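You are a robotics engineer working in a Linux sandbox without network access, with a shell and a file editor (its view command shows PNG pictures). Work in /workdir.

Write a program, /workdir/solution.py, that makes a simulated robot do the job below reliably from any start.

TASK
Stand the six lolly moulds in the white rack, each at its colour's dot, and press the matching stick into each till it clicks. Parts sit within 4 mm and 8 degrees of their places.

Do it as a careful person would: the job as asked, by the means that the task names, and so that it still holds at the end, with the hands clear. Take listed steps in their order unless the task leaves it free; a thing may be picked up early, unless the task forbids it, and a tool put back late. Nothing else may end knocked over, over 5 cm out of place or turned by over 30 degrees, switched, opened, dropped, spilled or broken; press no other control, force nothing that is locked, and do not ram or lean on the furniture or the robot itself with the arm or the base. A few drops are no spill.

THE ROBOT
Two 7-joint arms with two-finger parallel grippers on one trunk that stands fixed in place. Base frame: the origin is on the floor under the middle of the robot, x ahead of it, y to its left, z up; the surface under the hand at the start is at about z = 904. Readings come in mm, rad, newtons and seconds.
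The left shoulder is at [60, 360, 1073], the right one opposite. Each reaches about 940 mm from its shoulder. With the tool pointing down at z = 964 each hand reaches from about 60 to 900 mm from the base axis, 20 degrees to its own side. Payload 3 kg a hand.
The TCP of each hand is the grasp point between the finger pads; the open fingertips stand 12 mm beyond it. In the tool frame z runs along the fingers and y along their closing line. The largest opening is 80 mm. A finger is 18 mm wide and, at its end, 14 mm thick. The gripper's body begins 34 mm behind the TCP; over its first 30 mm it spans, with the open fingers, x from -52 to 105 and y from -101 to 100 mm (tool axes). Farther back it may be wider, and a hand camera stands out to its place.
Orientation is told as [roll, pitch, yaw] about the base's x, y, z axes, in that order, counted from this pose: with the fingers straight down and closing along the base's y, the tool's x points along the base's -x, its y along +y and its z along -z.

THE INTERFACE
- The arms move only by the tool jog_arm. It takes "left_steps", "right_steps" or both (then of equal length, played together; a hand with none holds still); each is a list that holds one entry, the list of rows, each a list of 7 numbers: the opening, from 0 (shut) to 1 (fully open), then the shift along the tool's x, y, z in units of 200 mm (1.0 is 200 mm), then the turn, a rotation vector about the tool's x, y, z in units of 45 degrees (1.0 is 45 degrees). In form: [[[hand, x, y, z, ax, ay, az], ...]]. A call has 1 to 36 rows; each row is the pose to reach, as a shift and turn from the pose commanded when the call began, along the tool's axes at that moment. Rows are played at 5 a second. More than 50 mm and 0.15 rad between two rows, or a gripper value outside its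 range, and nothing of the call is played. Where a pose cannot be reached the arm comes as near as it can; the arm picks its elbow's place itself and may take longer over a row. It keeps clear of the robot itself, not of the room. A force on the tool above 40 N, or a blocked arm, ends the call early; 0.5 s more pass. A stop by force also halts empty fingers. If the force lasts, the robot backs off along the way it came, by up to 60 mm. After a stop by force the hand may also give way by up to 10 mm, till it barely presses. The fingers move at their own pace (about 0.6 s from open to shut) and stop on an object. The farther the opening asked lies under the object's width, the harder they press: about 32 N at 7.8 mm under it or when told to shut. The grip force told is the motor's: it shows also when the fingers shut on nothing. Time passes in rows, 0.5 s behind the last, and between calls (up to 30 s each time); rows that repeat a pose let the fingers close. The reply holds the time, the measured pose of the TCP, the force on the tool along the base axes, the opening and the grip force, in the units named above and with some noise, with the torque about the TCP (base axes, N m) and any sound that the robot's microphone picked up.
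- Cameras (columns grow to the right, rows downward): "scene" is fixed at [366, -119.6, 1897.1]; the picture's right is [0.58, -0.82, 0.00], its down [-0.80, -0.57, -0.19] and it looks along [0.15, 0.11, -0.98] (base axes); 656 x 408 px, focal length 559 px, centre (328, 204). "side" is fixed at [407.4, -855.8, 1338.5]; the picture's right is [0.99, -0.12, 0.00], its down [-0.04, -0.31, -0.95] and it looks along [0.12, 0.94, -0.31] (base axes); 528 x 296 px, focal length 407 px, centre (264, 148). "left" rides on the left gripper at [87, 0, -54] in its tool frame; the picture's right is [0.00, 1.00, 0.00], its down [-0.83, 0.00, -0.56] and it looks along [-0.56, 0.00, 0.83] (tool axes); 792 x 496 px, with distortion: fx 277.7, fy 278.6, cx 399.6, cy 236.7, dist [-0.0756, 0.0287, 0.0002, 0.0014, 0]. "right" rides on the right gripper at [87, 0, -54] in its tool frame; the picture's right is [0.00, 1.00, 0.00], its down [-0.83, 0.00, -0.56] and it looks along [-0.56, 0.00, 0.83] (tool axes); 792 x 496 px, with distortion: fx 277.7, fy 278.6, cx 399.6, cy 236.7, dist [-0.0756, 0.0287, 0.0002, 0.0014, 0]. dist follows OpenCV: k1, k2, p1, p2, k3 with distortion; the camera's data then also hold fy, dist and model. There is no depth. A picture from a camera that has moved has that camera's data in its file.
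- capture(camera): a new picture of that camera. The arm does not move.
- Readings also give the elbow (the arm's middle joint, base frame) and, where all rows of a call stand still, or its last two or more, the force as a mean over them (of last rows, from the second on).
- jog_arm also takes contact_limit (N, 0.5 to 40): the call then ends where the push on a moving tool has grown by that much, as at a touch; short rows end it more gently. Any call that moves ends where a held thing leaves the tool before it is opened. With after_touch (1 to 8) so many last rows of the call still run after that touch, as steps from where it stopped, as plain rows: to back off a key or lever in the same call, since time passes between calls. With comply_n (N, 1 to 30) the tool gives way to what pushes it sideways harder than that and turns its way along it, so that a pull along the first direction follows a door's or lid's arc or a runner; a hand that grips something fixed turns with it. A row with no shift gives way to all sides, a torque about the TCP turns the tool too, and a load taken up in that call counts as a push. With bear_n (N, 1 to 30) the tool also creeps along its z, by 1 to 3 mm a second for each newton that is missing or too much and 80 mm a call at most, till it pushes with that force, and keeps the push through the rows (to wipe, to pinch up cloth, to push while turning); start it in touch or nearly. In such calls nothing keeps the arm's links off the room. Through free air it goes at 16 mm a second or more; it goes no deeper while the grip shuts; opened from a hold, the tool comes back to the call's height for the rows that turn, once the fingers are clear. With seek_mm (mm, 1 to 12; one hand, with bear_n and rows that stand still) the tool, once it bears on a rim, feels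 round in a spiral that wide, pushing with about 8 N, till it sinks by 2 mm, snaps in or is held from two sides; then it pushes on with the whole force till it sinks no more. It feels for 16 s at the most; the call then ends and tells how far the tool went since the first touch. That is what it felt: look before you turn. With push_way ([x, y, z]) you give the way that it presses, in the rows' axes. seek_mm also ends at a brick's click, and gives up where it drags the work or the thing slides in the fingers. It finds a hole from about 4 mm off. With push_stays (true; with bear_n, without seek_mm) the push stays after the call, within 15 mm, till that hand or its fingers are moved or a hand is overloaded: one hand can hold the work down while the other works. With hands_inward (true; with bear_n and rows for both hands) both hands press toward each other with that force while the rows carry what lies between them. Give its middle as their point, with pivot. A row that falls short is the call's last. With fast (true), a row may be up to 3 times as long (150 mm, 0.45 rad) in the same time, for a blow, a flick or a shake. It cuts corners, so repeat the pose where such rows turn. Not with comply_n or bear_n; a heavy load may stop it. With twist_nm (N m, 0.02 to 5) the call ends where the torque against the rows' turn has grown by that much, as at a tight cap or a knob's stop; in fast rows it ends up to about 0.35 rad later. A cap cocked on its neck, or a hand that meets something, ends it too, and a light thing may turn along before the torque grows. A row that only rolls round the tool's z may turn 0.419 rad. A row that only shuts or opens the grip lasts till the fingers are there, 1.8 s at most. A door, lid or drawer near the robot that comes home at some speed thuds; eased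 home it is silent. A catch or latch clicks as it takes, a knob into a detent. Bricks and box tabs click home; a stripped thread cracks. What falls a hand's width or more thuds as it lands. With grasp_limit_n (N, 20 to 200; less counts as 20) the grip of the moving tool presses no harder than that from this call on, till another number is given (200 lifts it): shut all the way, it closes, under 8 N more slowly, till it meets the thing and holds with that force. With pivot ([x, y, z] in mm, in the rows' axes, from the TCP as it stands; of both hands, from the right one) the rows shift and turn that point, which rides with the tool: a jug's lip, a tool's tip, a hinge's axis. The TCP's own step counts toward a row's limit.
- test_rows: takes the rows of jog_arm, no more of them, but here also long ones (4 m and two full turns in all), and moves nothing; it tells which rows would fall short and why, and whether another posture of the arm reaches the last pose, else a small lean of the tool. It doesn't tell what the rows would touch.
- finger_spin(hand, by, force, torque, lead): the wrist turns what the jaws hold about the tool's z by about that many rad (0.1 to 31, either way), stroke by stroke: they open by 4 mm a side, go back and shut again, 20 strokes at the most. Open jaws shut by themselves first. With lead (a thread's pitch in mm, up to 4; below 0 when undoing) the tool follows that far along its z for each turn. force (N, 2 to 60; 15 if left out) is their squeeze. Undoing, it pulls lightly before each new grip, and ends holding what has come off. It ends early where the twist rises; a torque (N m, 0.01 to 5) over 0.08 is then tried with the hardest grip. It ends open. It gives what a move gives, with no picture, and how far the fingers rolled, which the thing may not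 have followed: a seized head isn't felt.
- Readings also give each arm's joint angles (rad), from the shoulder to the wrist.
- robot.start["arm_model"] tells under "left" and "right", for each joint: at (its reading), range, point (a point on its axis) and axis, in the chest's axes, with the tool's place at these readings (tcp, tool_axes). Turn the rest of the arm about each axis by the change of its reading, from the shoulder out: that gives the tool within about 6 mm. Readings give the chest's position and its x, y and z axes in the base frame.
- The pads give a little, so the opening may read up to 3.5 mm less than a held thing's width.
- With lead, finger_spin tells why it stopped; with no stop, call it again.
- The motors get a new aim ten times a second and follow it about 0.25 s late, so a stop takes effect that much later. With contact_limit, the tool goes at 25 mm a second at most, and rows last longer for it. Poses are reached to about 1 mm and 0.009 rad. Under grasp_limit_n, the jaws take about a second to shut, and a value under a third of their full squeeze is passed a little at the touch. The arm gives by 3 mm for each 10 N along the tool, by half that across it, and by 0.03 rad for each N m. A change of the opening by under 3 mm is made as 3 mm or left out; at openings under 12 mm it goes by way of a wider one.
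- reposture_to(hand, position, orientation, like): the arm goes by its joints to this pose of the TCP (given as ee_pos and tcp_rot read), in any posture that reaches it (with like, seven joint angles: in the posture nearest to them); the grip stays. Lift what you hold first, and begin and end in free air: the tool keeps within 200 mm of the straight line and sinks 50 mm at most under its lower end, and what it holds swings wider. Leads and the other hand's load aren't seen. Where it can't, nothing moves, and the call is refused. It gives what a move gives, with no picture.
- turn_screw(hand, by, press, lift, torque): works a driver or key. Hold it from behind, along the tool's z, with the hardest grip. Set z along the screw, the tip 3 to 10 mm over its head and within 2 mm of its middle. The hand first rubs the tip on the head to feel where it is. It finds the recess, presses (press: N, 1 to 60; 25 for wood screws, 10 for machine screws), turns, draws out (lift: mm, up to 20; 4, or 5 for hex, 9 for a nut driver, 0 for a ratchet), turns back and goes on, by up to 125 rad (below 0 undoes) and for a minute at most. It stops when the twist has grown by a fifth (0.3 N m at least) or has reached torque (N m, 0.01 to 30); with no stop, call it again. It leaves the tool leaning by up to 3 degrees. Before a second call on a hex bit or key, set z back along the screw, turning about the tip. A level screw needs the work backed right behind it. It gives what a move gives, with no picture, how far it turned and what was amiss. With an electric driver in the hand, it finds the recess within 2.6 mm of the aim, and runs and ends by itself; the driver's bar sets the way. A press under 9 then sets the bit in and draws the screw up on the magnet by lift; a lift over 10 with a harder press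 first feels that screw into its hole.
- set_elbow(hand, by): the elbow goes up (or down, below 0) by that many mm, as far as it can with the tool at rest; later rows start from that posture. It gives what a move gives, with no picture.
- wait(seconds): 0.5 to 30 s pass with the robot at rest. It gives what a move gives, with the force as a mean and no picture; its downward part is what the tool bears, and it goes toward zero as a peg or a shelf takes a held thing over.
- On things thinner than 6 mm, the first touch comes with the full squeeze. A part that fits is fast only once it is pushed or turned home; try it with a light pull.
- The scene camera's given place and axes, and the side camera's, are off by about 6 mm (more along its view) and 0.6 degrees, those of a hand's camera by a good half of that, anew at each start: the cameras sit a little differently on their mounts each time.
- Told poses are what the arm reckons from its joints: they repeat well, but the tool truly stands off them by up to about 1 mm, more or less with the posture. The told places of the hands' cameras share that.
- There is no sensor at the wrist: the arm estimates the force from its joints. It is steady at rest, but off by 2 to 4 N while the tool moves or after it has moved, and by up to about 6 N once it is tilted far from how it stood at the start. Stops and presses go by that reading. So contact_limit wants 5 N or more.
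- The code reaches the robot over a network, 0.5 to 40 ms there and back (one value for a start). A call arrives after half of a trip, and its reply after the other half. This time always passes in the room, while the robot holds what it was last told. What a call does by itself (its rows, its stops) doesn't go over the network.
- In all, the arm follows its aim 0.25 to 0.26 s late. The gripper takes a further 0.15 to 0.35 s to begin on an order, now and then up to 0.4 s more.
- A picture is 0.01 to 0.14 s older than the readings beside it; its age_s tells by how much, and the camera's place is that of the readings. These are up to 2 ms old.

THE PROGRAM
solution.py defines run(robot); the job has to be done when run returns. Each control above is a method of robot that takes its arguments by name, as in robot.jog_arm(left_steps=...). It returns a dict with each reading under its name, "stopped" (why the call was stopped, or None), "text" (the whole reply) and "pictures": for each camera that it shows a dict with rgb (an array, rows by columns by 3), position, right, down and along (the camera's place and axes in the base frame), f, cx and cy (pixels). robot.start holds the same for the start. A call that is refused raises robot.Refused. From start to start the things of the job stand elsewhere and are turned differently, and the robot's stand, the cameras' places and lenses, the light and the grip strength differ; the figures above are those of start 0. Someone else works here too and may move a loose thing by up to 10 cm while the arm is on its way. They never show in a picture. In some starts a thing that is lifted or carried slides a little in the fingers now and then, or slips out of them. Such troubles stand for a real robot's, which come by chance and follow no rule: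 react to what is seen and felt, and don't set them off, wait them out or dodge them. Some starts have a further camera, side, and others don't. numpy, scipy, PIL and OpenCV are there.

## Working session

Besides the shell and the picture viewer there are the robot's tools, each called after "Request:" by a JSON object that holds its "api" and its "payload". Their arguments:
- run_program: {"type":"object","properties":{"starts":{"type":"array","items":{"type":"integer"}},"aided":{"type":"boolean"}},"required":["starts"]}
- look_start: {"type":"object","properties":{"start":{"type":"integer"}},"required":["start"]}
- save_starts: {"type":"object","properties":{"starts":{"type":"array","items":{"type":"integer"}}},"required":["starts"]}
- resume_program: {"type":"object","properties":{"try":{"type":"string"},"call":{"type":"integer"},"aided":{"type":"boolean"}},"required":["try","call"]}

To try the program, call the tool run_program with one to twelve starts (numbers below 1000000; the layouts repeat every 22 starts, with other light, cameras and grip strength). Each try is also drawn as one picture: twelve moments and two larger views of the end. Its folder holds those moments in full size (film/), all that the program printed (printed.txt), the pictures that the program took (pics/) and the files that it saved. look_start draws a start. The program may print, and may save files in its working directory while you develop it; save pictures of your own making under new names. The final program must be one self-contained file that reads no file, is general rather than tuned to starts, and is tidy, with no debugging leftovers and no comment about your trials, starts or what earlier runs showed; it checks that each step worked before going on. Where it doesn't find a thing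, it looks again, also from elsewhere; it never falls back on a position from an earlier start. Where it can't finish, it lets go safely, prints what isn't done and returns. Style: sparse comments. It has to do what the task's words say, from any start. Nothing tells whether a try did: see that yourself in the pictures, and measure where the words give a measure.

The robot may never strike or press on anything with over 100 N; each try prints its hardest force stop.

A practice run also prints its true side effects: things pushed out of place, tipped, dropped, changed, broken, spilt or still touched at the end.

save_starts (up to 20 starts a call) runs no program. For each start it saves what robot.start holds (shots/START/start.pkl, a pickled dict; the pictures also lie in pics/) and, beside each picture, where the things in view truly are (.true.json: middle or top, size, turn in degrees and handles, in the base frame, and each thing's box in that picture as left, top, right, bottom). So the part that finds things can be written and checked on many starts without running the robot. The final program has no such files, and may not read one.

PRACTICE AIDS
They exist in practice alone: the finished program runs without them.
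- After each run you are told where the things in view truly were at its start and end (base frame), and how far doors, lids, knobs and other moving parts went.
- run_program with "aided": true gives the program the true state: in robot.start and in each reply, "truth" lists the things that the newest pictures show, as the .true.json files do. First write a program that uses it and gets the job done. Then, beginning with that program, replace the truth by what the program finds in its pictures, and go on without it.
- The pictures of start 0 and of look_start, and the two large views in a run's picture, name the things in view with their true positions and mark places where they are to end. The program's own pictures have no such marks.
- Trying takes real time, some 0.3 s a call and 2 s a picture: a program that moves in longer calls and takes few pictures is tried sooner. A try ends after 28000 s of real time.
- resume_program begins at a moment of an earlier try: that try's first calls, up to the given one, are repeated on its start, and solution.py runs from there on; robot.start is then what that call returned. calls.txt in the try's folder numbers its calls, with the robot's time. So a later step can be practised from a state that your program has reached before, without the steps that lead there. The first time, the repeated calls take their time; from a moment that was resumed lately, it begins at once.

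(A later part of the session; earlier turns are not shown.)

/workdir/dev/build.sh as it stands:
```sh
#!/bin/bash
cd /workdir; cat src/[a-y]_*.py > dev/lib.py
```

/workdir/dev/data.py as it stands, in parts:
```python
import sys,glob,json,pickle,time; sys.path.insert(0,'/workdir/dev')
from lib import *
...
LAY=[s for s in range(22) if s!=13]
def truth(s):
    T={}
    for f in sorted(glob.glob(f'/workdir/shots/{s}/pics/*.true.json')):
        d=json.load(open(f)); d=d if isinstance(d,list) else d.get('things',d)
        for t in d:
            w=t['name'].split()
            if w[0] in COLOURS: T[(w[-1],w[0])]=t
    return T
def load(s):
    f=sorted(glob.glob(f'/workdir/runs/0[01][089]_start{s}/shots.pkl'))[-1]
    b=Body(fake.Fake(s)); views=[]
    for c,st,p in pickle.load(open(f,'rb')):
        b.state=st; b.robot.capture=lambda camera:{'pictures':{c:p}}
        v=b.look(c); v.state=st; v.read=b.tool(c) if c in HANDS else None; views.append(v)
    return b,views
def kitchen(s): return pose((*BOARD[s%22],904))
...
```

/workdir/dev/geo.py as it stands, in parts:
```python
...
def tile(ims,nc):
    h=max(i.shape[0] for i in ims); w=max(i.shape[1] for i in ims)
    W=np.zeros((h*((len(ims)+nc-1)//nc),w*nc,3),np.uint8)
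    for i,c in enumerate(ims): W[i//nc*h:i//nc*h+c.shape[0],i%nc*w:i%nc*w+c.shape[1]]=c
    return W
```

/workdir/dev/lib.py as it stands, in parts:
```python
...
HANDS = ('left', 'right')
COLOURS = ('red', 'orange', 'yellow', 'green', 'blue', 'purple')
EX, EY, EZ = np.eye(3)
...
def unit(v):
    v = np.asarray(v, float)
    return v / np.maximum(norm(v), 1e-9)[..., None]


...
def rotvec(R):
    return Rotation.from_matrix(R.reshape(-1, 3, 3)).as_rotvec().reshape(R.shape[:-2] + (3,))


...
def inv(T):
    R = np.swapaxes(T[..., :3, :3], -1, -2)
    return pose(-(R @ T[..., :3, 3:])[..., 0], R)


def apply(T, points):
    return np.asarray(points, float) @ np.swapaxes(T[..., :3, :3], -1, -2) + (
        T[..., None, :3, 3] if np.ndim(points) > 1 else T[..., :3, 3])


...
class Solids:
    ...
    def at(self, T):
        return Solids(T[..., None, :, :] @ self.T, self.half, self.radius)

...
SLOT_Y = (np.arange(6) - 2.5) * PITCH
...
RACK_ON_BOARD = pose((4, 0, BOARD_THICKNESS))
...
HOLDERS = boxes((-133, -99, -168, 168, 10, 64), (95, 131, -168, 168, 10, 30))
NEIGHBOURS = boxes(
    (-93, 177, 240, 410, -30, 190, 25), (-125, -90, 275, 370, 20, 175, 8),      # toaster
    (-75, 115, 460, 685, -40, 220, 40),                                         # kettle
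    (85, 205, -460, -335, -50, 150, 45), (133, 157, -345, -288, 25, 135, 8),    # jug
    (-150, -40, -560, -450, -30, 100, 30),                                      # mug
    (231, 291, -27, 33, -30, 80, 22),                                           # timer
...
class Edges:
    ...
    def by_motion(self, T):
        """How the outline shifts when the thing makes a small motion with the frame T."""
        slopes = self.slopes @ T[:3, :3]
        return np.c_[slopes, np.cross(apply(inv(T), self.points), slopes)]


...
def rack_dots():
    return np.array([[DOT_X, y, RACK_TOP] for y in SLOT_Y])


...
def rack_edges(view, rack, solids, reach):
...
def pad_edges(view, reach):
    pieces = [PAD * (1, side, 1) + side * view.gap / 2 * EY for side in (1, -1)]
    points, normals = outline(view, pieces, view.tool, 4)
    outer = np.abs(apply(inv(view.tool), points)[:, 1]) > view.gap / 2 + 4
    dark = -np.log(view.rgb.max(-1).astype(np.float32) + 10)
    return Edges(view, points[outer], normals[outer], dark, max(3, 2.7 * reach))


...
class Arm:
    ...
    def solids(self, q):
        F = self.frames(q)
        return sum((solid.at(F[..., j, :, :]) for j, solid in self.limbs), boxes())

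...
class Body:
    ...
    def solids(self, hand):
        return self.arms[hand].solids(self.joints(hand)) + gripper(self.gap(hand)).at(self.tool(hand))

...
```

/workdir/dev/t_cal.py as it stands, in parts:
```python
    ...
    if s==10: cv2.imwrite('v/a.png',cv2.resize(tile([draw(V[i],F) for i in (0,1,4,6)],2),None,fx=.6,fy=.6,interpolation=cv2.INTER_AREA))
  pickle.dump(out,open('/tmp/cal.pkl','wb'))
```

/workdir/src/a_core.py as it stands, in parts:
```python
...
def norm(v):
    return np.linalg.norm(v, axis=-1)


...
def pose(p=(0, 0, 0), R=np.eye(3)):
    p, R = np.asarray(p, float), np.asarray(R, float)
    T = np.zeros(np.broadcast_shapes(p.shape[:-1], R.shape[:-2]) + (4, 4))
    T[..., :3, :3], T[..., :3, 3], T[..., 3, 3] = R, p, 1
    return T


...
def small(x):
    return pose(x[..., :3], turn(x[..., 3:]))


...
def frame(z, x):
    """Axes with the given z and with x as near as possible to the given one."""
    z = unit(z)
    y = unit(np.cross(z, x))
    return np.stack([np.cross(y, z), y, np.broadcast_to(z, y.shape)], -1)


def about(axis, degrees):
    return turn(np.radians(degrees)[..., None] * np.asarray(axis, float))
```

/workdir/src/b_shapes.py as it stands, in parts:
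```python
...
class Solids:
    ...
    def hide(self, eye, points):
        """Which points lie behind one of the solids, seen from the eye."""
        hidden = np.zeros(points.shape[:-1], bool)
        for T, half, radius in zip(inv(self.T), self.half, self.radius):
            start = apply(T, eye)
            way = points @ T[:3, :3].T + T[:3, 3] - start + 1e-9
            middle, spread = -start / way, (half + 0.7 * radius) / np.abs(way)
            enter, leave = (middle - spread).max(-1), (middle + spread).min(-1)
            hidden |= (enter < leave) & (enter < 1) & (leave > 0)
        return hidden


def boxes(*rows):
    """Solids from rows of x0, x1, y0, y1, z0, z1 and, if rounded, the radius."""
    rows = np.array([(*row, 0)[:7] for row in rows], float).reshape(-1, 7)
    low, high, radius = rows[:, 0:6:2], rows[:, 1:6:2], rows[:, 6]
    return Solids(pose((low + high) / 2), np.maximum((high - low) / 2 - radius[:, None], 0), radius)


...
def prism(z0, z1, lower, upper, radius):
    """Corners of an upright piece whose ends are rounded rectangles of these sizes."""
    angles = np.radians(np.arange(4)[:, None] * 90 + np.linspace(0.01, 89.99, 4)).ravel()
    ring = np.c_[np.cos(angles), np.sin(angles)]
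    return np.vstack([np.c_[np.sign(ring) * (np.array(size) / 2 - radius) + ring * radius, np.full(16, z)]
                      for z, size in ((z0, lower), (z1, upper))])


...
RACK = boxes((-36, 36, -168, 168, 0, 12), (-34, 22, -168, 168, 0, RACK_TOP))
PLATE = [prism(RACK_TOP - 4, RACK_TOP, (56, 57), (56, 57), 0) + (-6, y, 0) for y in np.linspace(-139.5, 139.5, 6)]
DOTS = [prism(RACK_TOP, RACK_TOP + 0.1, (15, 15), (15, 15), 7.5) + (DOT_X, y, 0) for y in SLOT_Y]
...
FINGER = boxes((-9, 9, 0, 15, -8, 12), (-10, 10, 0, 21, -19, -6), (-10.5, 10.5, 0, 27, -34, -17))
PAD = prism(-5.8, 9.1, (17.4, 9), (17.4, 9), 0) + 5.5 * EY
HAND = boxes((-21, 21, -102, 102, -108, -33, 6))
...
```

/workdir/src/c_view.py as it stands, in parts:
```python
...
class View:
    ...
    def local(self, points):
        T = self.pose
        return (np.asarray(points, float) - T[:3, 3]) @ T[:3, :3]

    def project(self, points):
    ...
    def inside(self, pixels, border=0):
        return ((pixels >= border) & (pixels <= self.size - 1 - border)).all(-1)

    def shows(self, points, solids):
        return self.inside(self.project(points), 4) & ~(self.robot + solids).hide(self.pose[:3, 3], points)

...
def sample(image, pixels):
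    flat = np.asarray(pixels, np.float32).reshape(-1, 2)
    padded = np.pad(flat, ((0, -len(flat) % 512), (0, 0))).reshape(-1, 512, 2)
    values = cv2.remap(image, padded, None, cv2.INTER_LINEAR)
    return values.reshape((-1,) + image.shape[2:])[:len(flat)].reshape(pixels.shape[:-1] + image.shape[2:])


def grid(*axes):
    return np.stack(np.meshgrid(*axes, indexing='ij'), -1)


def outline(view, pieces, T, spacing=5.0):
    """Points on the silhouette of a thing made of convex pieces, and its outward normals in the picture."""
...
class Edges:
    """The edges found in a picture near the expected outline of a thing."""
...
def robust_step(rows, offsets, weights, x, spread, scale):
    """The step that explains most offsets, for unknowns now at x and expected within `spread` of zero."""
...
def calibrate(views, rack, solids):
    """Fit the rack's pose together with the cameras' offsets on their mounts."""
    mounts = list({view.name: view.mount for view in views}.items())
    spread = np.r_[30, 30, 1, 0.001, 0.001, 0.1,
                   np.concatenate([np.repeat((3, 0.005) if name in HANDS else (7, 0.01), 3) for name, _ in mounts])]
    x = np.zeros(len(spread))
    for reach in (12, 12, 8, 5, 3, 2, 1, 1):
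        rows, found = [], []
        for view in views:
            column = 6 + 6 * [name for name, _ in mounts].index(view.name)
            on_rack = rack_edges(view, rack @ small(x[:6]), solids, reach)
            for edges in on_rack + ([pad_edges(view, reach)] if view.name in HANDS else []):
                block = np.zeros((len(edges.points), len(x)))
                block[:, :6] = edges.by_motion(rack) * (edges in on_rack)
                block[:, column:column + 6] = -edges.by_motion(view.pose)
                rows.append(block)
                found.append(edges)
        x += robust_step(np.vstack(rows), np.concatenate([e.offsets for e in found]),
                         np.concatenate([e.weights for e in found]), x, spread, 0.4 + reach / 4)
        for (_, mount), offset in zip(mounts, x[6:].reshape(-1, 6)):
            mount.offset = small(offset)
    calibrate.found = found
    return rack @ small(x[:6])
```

View /workdir/v/a.png

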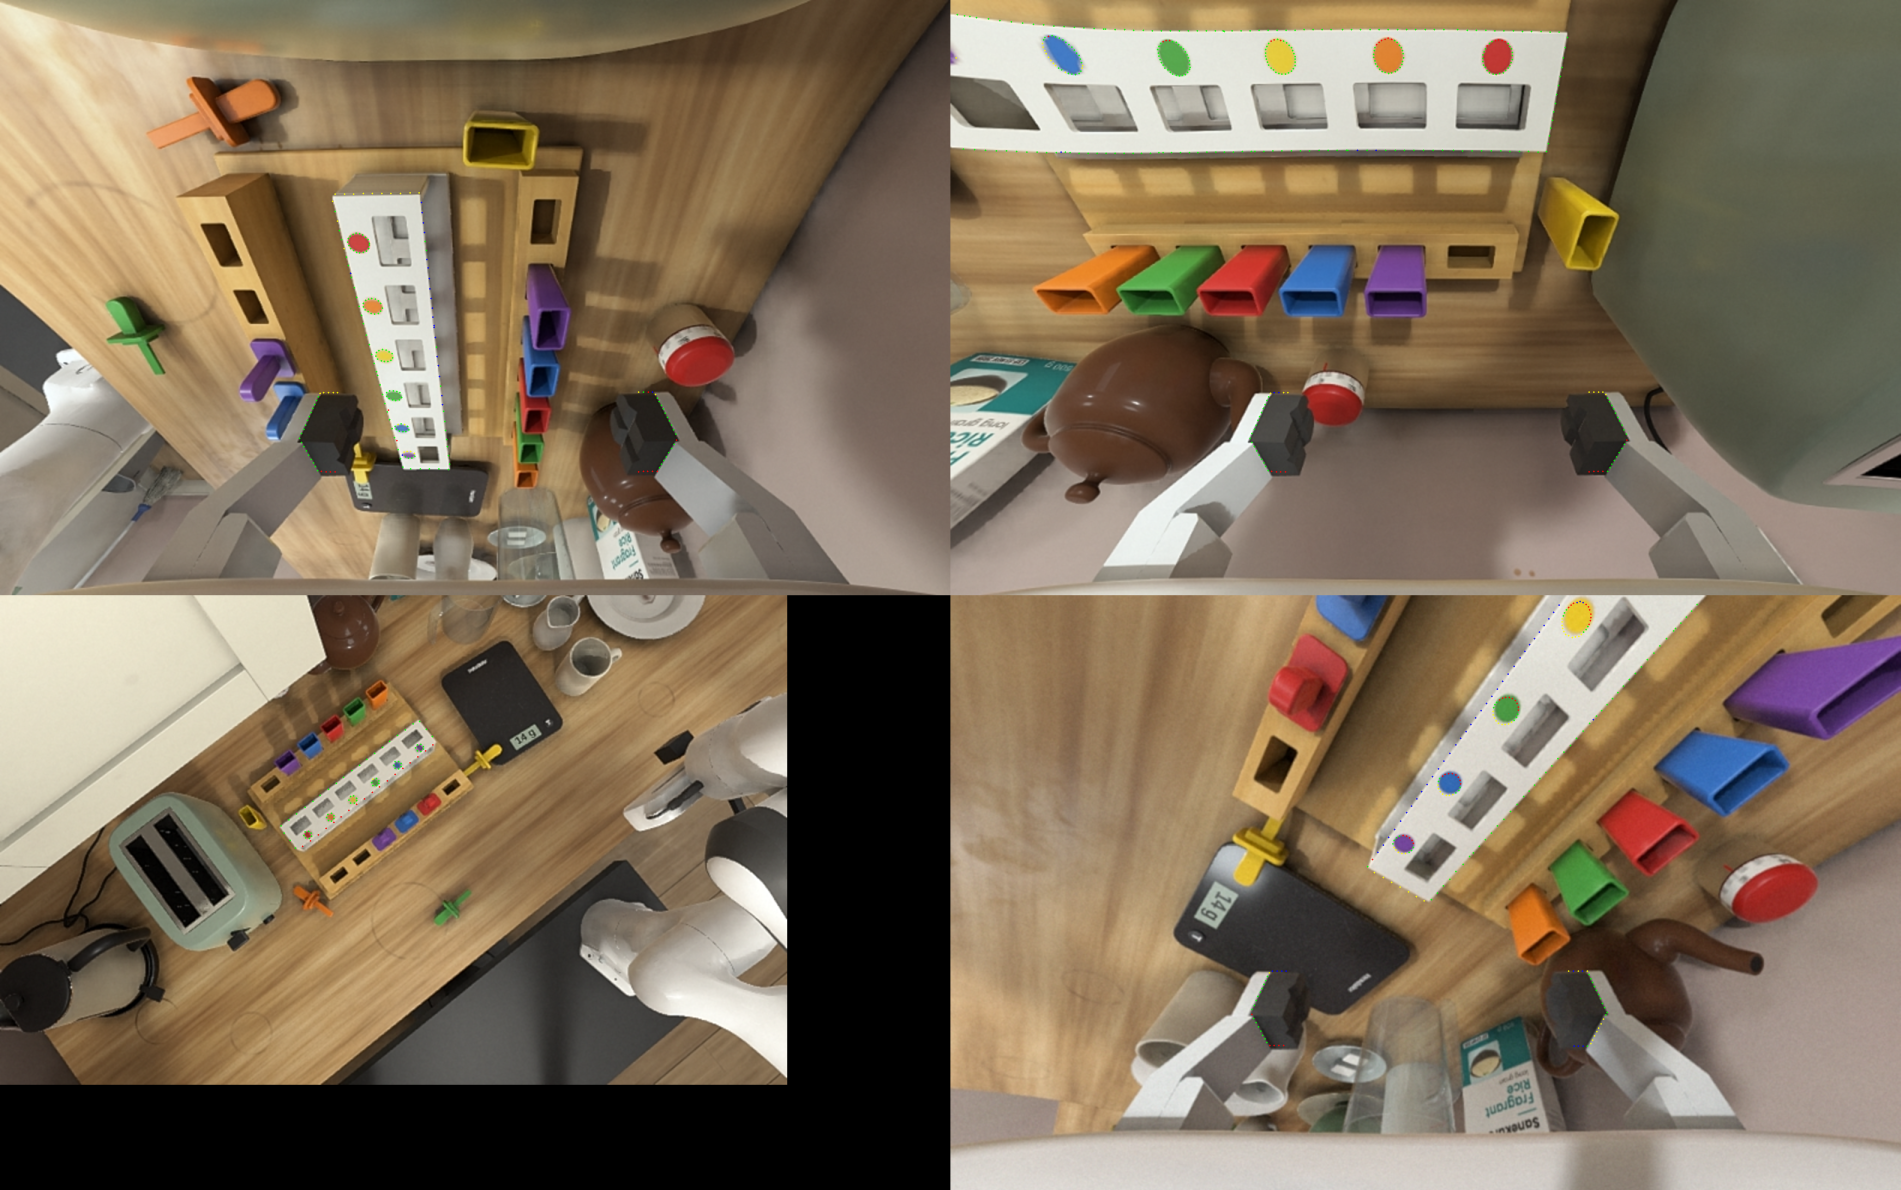

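```bash
cd /workdir; cat > dev/t_dims.py <<'E'
import sys; sys.path.insert(0,'/workdir/dev')
from data import *
import lib
np.set_printoptions(linewidth=200,suppress=True,precision=2)
cal=pickle.load(open('/tmp/cal.pkl','rb'))
names='padx+ padx- padz+ padz- pady platex- platex+ platey thick dotr dotz pitch focal'.split(); G=len(names)
H=np.zeros((G,G)); g=np.zeros(G); per=[]
for s in LAY:
    b,V=load(s); R,off=cal[s]; V=[v for v in V if v.name in HANDS]
    for n in off: b.mounts[n].offset=off[n]
    S=(NEIGHBOURS+HOLDERS).at(kitchen(s)); rows=[];F=[]
    for v in V:
        c=6+6*HANDS.index(v.name)
        for k,e in enumerate([pad_edges(v,1)]+rack_edges(v,R,S,1)):
            B=np.zeros((len(e.points),18+G)); B[:,c:c+6]=-e.by_motion(v.pose)
            T=R if k else v.tool; p=apply(inv(T),e.points); sl=e.slopes@T[:3,:3]; X=B[:,18:]
            if k==0:
                X[:,0]=sl[:,0]*(p[:,0]+8.7)/17.4; X[:,1]=sl[:,0]*(8.7-p[:,0])/17.4; X[:,2]=sl[:,2]*(p[:,2]+5.8)/14.9; X[:,3]=sl[:,2]*(9.1-p[:,2])/14.9; X[:,4]=sl[:,1]*np.sign(p[:,1])
            else:
                B[:,:6]=e.by_motion(R)
                if np.ptp(p[:,2])<.2 and p[:,0].max()<-10 and p[:,0].min()>-32:
                    d=p-rack_dots()[np.abs(p[:,1:2]-SLOT_Y).argmin(1)]; X[:,9]=(sl*unit(d*(1,1,0))).sum(1); X[:,10]=sl[:,2]; X[:,11]=sl[:,1]*(p-d)[:,1]/135
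                else:
                    X[:,5]=sl[:,0]*(p[:,0]<-30); X[:,6]=sl[:,0]*(p[:,0]>20); X[:,7]=sl[:,1]*np.sign(p[:,1])*(np.abs(p[:,1])>167); X[:,8]=-sl[:,2]*(p[:,2]<51)
            rows.append(B); F.append(e)
    A=np.vstack(rows); o=np.concatenate([e.offsets for e in F]); w=np.concatenate([e.weights for e in F])/(1+(o/1.0)**2)**2/1.3**2
    D=inv(kitchen(s)@RACK_ON_BOARD)@R
    x=np.r_[D[:3,3],rotvec(D[:3,:3]),np.concatenate([np.r_[off[h][:3,3],rotvec(off[h][:3,:3])] for h in HANDS])]
    sp=np.r_[30,30,30,.001,.001,.1,np.tile(np.repeat([3,.005],3),2)]
    N=A.T@(A*w[:,None]); r=A.T@(w*o); N[:18,:18]+=np.diag(sp**-2.); r[:18]-=x/sp**2
    Ni=np.linalg.inv(N[:18,:18]); H+=N[18:,18:]-N[18:,:18]@Ni@N[:18,18:]; g+=r[18:]-N[18:,:18]@Ni@r[:18]; per.append((x,Ni,N[:18,18:],r[:18]))
H+=np.diag(np.array([1.5]*10+[.05,1,1])**-2.); d=np.linalg.solve(H,g)
print(dict(zip(names,np.round(d,2).tolist()))); print(np.sqrt(np.diag(np.linalg.inv(H))))
X=np.array([x+Ni@(r-C@d) for x,Ni,C,r in per])*np.tile([1,1,1,1e3,1e3,1e3],3); print(X.mean(0)); print(X.std(0)); print(np.sqrt(np.diag(per[0][1]))*np.tile([1,1,1,1e3,1e3,1e3],3))
E
python3 dev/t_dims.py
```

```text
{'padx+': 0.83, 'padx-': 0.5, 'padz+': -0.14, 'padz-': 0.45, 'pady': -0.78, 'platex-': 0.1, 'platex+': -0.02, 'platey': -0.09, 'thick': -0.7, 'dotr': 0.01, 'dotz': 0.05, 'pitch': -0.02, 'focal': 0.0}
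[0.47 0.57 0.45 0.38 0.29 0.04 0.03 0.05 0.31 0.01 0.04 0.03 1.  ]
[-0.25 -0.19  0.58  0.31 -0.    0.23  0.77 -0.28 -1.69 -1.97  1.   -0.5  -0.45  0.53 -0.79 -1.8   1.12  0.97]
[0.27 0.37 0.44 0.44 0.16 2.23 2.29 2.02 3.89 3.85 3.23 4.16 2.12 2.1  4.26 4.61 3.07 4.66]
[0.09 0.1  0.17 0.77 0.99 0.71 0.1  0.1  0.07 0.68 0.71 0.61 0.12 0.13 0.08 0.69 0.79 0.63]
```

```bash
cd /workdir; sed -i 's/PAD = prism(-5.8, 9.1, (17.4, 9), (17.4, 9), 0) + 5.5 \* EY/PAD = prism(-5.3, 8.9, (17.7, 8), (17.7, 8), 0) + (0.75, 5.0, 0)/; s/prism(RACK_TOP - 4, RACK_TOP/prism(RACK_TOP - 3, RACK_TOP/' src/b_shapes.py
sed -i 's/np.concatenate(\[np.repeat((3, 0.005) if name in HANDS else (7, 0.01), 3) for name, _ in mounts\])\]/np.concatenate([MOUNT_SPREAD * (1 if name in HANDS else 2) for name, _ in mounts])]/; s/^HUES = /MOUNT_SPREAD = np.array([2.3, 2.3, 4, 0.004, 0.004, 0.004])\nHUES = /' src/c_view.py
sed -i 's/np.tile(np.repeat(\[3,.005\],3),2)/np.tile(MOUNT_SPREAD,2)/' dev/t_dims.py
bash dev/build.sh; python3 dev/t_cal.py | cut -c1-50; python3 dev/t_dims.py
```

```text
0 [-0.5 -0.1  0.2] -2.7 med 0.25 n 1286 t 2.0 [2.3
1 [-0.2 -0.5  1. ] -2.0 med 0.31 n 1384 t 2.1 [ 2.
2 [-0.5 -0.2  0.8] -3.1 med 0.25 n 1314 t 2.1 [-1.
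3 [-0.5 -0.7  0.1] 0.1 med 0.18 n 1273 t 2.1 [ 0.3
4 [0.4 0.1 0.3] -0.3 med 0.26 n 1297 t 2.1 [-1.  -
5 [-0.5 -0.4  0.2] -0.4 med 0.25 n 1430 t 2.2 [-1.
6 [ 0.  -0.3  0.6] 3.4 med 0.21 n 1211 t 2.2 [ 0.6
7 [0.  0.4 0.3] 0.1 med 0.35 n 1432 t 2.1 [ 3.7  1
8 [-0.4  0.2  0.4] -1.7 med 0.23 n 1466 t 2.2 [-0.
9 [ 0.1 -0.8  0.6] 4.2 med 0.29 n 1340 t 2.1 [  1.
10 [-0.1 -0.3  0.5] 4.7 med 0.26 n 1534 t 2.1 [-2.
11 [-0.   0.1  0.7] 0.8 med 0.31 n 1516 t 2.1 [-1.
12 [-0.   0.3  0. ] -0.6 med 0.25 n 1397 t 2.0 [ 5
14 [-0.5  1.  -0.1] 2.8 med 0.48 n 1322 t 1.9 [ 1.
15 [-0.3  0.2  0.4] -1.7 med 0.23 n 1598 t 2.0 [ 2
16 [-0.2 -0.9 -0.2] 1.6 med 0.23 n 1423 t 2.0 [-1.
17 [-0.2  0.   0.2] -0.2 med 0.35 n 1326 t 2.0 [ 5
18 [-0.2 -0.2  1. ] -0.2 med 0.31 n 1500 t 2.1 [-0
19 [ 0.1 -0.5  0.4] 3.3 med 0.24 n 1601 t 2.1 [ 1.
20 [-0.2 -0.2  0.5] -0.1 med 0.27 n 1386 t 2.1 [ 2
21 [-0.   0.1 -0.1] -1.6 med 0.27 n 1377 t 2.1 [-2
{'padx+': 0.41, 'padx-': -0.2, 'padz+': -0.49, 'padz-': -0.21, 'pady': -0.3, 'platex-': 0.1, 'platex+': -0.02, 'platey': -0.09, 'thick': -0.22, 'dotr': 0.01, 'dotz': 0.06, 'pitch': -0.02, 'focal': 0.0}
[0.45 0.56 0.43 0.36 0.28 0.04 0.03 0.05 0.3  0.01 0.04 0.03 1.  ]
[-0.16 -0.12  0.36  0.31  0.02  0.32  0.78 -0.06 -1.39 -0.92  0.89 -0.32 -0.48  0.66 -0.39 -0.94  1.47  0.91]
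[0.25 0.44 0.34 0.44 0.16 2.21 2.25 1.99 3.92 3.84 3.11 4.08 2.11 2.06 4.23 4.12 3.   4.62]
[0.09 0.1  0.17 0.76 0.98 0.69 0.1  0.09 0.06 0.66 0.68 0.59 0.11 0.12 0.08 0.66 0.78 0.62]
```

```bash
cd /workdir; sed -i 's/PAD = prism(-5.3, 8.9, (17.7, 8), (17.7, 8), 0) + (0.75, 5.0, 0)/PAD = prism(-5.4, 8.6, (18, 8), (18, 8), 0) + (0.8, 4.8, 0)/' src/b_shapes.py
python3 - <<'E'
p='src/b_shapes.py'; s=open(p).read()
a=s.index("        hidden = np.zeros(points"); b=s.index("def boxes(")
s=s[:a]+'''        T, size = inv(self.T), self.half + 0.7 * self.radius[:, None]
        start, hidden = apply(T, eye).T, [np.zeros(0, bool)]
        for first in range(0, len(points), 1000):
            way = (points[first:first + 1000] - eye) @ T[:, :3, :3].transpose(1, 2, 0) + 1e-9
            middle, spread = -start[:, None] / way, size.T[:, None] / np.abs(way)
            enter, leave = (middle - spread).max(0), (middle + spread).min(0)
            hidden.append(((enter < leave) & (enter < 1) & (leave > 0)).any(1))
        return np.concatenate(hidden)

    def distance(self, points):
        out = np.abs(apply(inv(self.T), points)) - self.half[:, None]
        return (norm(np.maximum(out, 0)) + np.minimum(out.max(-1), 0) - self.radius[:, None]).min(0)


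'''+s[b:]
s+='''

class Shape:
    """A kind of part. Its z runs from the closed end or the blade to the mouth or the handle; x is the wide way."""

    def __init__(self, name, pieces, solids):
        self.name, self.pieces, self.solids, self.corners = name, pieces, solids, np.vstack(pieces)
        points = np.random.default_rng(0).uniform((-34, -26, -58), (34, 26, 58), (6000, 3))
        distance = solids.distance(points)
        self.core, self.shell = points[distance < 0][:70], points[(distance > 5) & (distance < 10)][:90]


HANDLE_END = [(38 + 9 * np.sin(a), 18 * np.cos(a)) for a in np.radians([0, 25, 50, 72])]
MOULD = Shape('mould', [prism(-40, 40, (33.4, 17.4), (39, 23), 3)],
              boxes((-17.5, 17.5, -9.5, 9.5, -40, -13, 2), (-18.5, 18.5, -10.5, 10.5, -17, 17, 2),
                    (-19.5, 19.5, -11.5, 11.5, 13, 40, 2)))
STICK = Shape('stick', [prism(-47, -4, (10, 3), (10, 3), 1), prism(-5, 4, (31, 16), (31, 16), 2),
                        prism(3, 7, (44, 28), (44, 28), 5),
                        np.vstack([prism(6, z, (18, 12), (width, 12), 2.5) for z, width in HANDLE_END])],
              boxes((-5, 5, -1.5, 1.5, -47, -4), (-15.5, 15.5, -8, 8, -5, 4, 1), (-22, 22, -14, 14, 3, 7, 1),
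                    (-9, 9, -6, 6, 4, 47, 3)))
'''
open(p,'w').write(s)
E
cat > src/c_wparts.py <<'E'
# ---------------------------------------------------------------- finding the parts

FREE = np.array([30, 30, 30, 0.5, 0.5, 0.5])


def part_edges(view, shape, colour, T, solids, reach):
    points, normals = outline(view, shape.pieces, T, 4)
    shown = view.shows(points, solids)
    if shown.sum() < 6:
        return None
    scale = view.focal[0] / norm(view.local(T[:3, 3]))
    return Edges(view, points[shown], normals[shown], view.tints[colour], max(3, reach * scale))


def fit(shape, colour, T, views, solids, spread=FREE, axes=None, reaches=(9, 6, 4, 2, 2)):
    """The pose near T that suits the pictures best, and the share of its outline that they confirm."""
    axes = pose(T[:3, 3]) if axes is None else axes
    x, now, agreement = np.zeros(6), T, 0.0
    for reach in reaches:
        found = [e for e in (part_edges(view, shape, colour, now, solids, reach) for view in views) if e]
        if not found:
            return T, 0.0
        rows = np.vstack([e.by_motion(axes @ pose(x[:3])) for e in found])
        offsets, weights = np.concatenate([e.offsets for e in found]), np.concatenate([e.weights for e in found])
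        step = robust_step(rows, offsets, weights, x, spread, 0.6 + reach / 4)
        x += step
        now = axes @ small(x) @ inv(axes) @ T
        agreement = (weights * np.exp(-((offsets - rows @ step) / 1.6) ** 2)).sum() / (len(weights) + 8)
    fit.found = found
    return now, agreement


def colour_clouds(views, solids, points):
    """For each colour, the points that have it in nearly all pictures which show them."""
    labels = np.full((len(views), len(points)), -1, np.int8)
    for view, row in zip(views, labels):
        tints = np.stack([cv2.dilate(tint, np.ones((2, 2))) for tint in view.tints])
        pixels = view.project(points)
        seen = view.inside(pixels)
        column, line = np.round(pixels[seen]).astype(int).T
        row[seen] = np.where(tints.max(0) > 0.5, tints.argmax(0), 6)[line, column]
    hits = np.stack([(labels == colour).sum(0) for colour in range(6)])
    some = np.flatnonzero(hits.max(0) >= 2)
    some = some[solids.distance(points[some]) > 1]
    labels, points = labels[:, some], points[some]
    for view, row in zip(views, labels):
        row[~view.shows(points, solids)] = -1
    clouds = []
    for colour in range(6):
        hit = (labels == colour).sum(0)
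        miss = (labels == 6).sum(0) + 0.3 * ((labels >= 0) & (labels < 6) & (labels != colour)).sum(0)
        evidence = hit / (hit + 2 * miss + 0.7)
        clouds.append((points[(evidence > 0.5) & (hit >= 2)], evidence[(evidence > 0.5) & (hit >= 2)]))
    return clouds


def lumps(points, evidence, step):
    """The connected heaps among grid points, strongest first."""
    if not len(points):
        return []
    cells = np.round((points - points.min(0)) / step).astype(int)
    filled = np.zeros(cells.max(0) + 1, bool)
    filled[tuple(cells.T)] = True
    label = ndimage.label(filled, np.ones((3, 3, 3)))[0][tuple(cells.T)]
    mass = np.bincount(label, evidence - 0.45)
    return [(points[label == k], evidence[label == k]) for k in np.argsort(-mass)[:5] if mass[k] > 6]


def guesses(shape, points, evidence, step, count):
    """Unlike poses in which the shape fills the heap and leaves little of it around."""
    weights = (evidence - 0.45) ** 2
    middle = np.average(points, 0, weights)
    long = np.linalg.eigh(np.cov(points.T, aweights=weights))[1][:, 2]
    ways = unit(np.random.default_rng(0).normal(size=(260, 3)))
    ways = np.vstack([ways[np.abs(ways @ long) > 0.8], long, -long, EZ])
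    R = (frame(ways, (0.6, 0.8, 0.01))[:, None] @ about(EZ, np.arange(0, 180, 22.5))).reshape(-1, 3, 3)
    corner = np.round((middle - points[0]) / step) * step + points[0] - 30 * step
    cells = np.round((points - corner) / step).astype(int)
    within = ((cells >= 0) & (cells <= 60)).all(1)
    volume = np.zeros((61, 61, 61), np.float32)
    volume[tuple(cells[within].T)] = evidence[within] ** 2
    strides, shifts = np.array([61 * 61, 61, 1]), grid(*[np.arange(-3, 4)] * 3).reshape(-1, 3)
    shifts = shifts[norm(shifts) < 3.5]
    score = 0
    for probes, sign in ((shape.core, 1), (shape.shell, -1)):
        cells = np.round((probes - shape.core.mean(0)) @ R.transpose(0, 2, 1) / step).astype(int) + 30
        score = score + sign * volume.ravel()[(cells @ strides)[..., None] + shifts @ strides].mean(1)
    poses = pose(corner + (30 + shifts[score.argmax(1)]) * step - R @ shape.core.mean(0), R)
    score, chosen = score.max(1), []
    for _ in range(count):
        chosen.append(poses[score.argmax()])
        best = chosen[-1][:3, :3]
        score[(R[:, :, 2] @ best[:, 2] > 0.85) & (np.abs(R[:, :, 0] @ best[:, 0]) > 0.8)] = -9
    return chosen


def search(shape, colour, heap, step, views, solids):
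    tries = [fit(shape, colour, T, views, solids, reaches=(9, 7, 4, 2)) for T in guesses(shape, *heap, step, 4)]
    best = max(tries, key=lambda result: result[1])
    if best[1] < 0.25:
        return best
    others = [best[0] @ pose(R=R) for R in (np.eye(3), about(EX, 180), about(EZ, 90))]
    return max((fit(shape, colour, T, views, solids, reaches=(6, 4, 2, 2)) for T in others), key=lambda result: result[1])
E
bash dev/build.sh; cat > dev/t_find.py <<'E'
import sys; sys.path.insert(0,'/workdir/dev')
from data import *
from t_cal import draw
np.set_printoptions(linewidth=200,suppress=True,precision=1)
cal=pickle.load(open('/tmp/cal.pkl','rb'))
def prep(s):
    b,V=load(s); R,off=cal[s]
    for n in off: b.mounts[n].offset=off[n]
    K=R@inv(RACK_ON_BOARD); S=(NEIGHBOURS+HOLDERS).at(K)+RACK.at(R)
    for n in ('left','right','scene'):
        w=[]
        for v in V:
            if v.name==n:
                P=apply(R,[[x,y,52.5] for x in (-28,-20) for y in (-108,-54,0,54,108)]); P=P[v.shows(P,S)]
                if len(P): w+=list(sample(v.rgb,v.project(P)))
        if w: w=np.median(w,0); b.mounts[n].white=w/w.mean()
    return b,V,R,K,S
if __name__=='__main__':
  res={}
  for s in map(int,sys.argv[1:]):
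    b,V,R,K,S=prep(s); TR=truth(s); t=time.time()
    P=(grid(np.arange(-400,290,4.),np.arange(-400,400,4.),np.arange(3,145,4.))+np.round(K[:3,3])).reshape(-1,3)
    clouds=colour_clouds(V,S,P); t1=time.time()-t
    for c in range(6):
        for heap in lumps(*clouds[c],4):
            out=[search(sh,c,heap,4,V,S) for sh in (MOULD,STICK)]
            k=int(out[1][1]>out[0][1]); T=out[k][0]; tr=TR[(('mould','stick')[k],COLOURS[c])]
            tilt=np.degrees(np.arccos(T[2,2])); yaw=np.degrees(np.arctan2(T[1,0],T[0,0]))
            print(s,COLOURS[c],len(heap[0]),'%.0f'%(heap[1]-.45).sum(),'%.2f %.2f'%(out[0][1],out[1][1]),T[:3,3]-tr['centre'],'tilt %.0f/%d yaw %.0f'%(tilt,tr['tilt'],(yaw-tr['yaw']+90)%180-90))
    print('time',t1,time.time()-t)
E
python3 dev/t_cal.py >/dev/null; python3 dev/t_find.py 0 10
```

```text
0 red 1500 491 0.72 0.36 [ 0.7 -0.4 -1.3] tilt 2/0 yaw 0
0 red 973 260 0.35 0.71 [-1.1 -1.3  0.3] tilt 102/102 yaw -1
0 red 417 81 0.46 0.38 [179.   37.2 -11.8] tilt 56/0 yaw 18
0 orange 1333 403 0.67 0.32 [-1.3 -0.4 -1.9] tilt 2/0 yaw -2
0 orange 1164 309 0.27 0.68 [ 0.  -0.2  0.7] tilt 102/102 yaw 0
0 orange 120 31 0.44 0.23 [-154.6  104.   -26.3] tilt 107/0 yaw 87
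0 yellow 1877 596 0.62 0.24 [ 1.5  0.2 -1.6] tilt 90/88 yaw 1
0 yellow 960 216 0.30 0.67 [-0.3 -0.5  1.2] tilt 1/1 yaw -1
0 green 1421 441 0.67 0.31 [ 0.4 -0.  -1.4] tilt 2/0 yaw -0
0 green 514 180 0.24 0.80 [-0.2  0.6  0.7] tilt 0/0 yaw 0
0 blue 1341 461 0.74 0.26 [ 0.7 -0.5 -1.2] tilt 1/0 yaw -0
0 blue 514 151 0.21 0.79 [-0.8 -0.7  1.1] tilt 0/0 yaw -1
0 purple 1736 513 0.59 0.26 [ 0.8  0.5 -1.5] tilt 1/0 yaw -1
0 purple 527 157 0.28 0.80 [-0.4  0.3  0.8] tilt 0/0 yaw -0
time 1.6286046504974365 6.870348930358887
10 red 1562 485 0.71 0.36 [ 1.   0.6 -0.3] tilt 2/0 yaw -2
10 red 508 166 0.24 0.79 [ 0.2 -0.   0.6] tilt 1/0 yaw 1
10 red 677 101 0.36 0.40 [376.2  93.3   0.7] tilt 136/0 yaw 3
10 orange 1658 451 0.67 0.27 [ 1.3  0.1 -0.8] tilt 1/0 yaw -1
10 orange 700 167 0.22 0.65 [-0.3 -0.9  0.8] tilt 103/102 yaw -0
10 yellow 1519 385 0.57 0.25 [-0.8  0.5 -0. ] tilt 1/0 yaw 1
10 yellow 854 209 0.24 0.58 [ 0.6 -1.2  0.9] tilt 80/79 yaw -1
10 green 1683 477 0.68 0.33 [ 1.1  0.8 -0.9] tilt 1/0 yaw -1
10 green 550 151 0.22 0.67 [-1.1 -0.6 -0.5] tilt 101/102 yaw 0
10 blue 1428 465 0.73 0.36 [0.5 0.7 0.1] tilt 2/0 yaw -1
10 blue 504 156 0.28 0.79 [0.3 0.1 0.2] tilt 1/0 yaw -0
10 purple 1402 446 0.70 0.30 [-0.1  0.7  0.1] tilt 1/0 yaw 1
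10 purple 534 164 0.34 0.77 [ 0.  -0.6  0.7] tilt 0/0 yaw 0
time 1.5185256004333496 6.306107521057129
```

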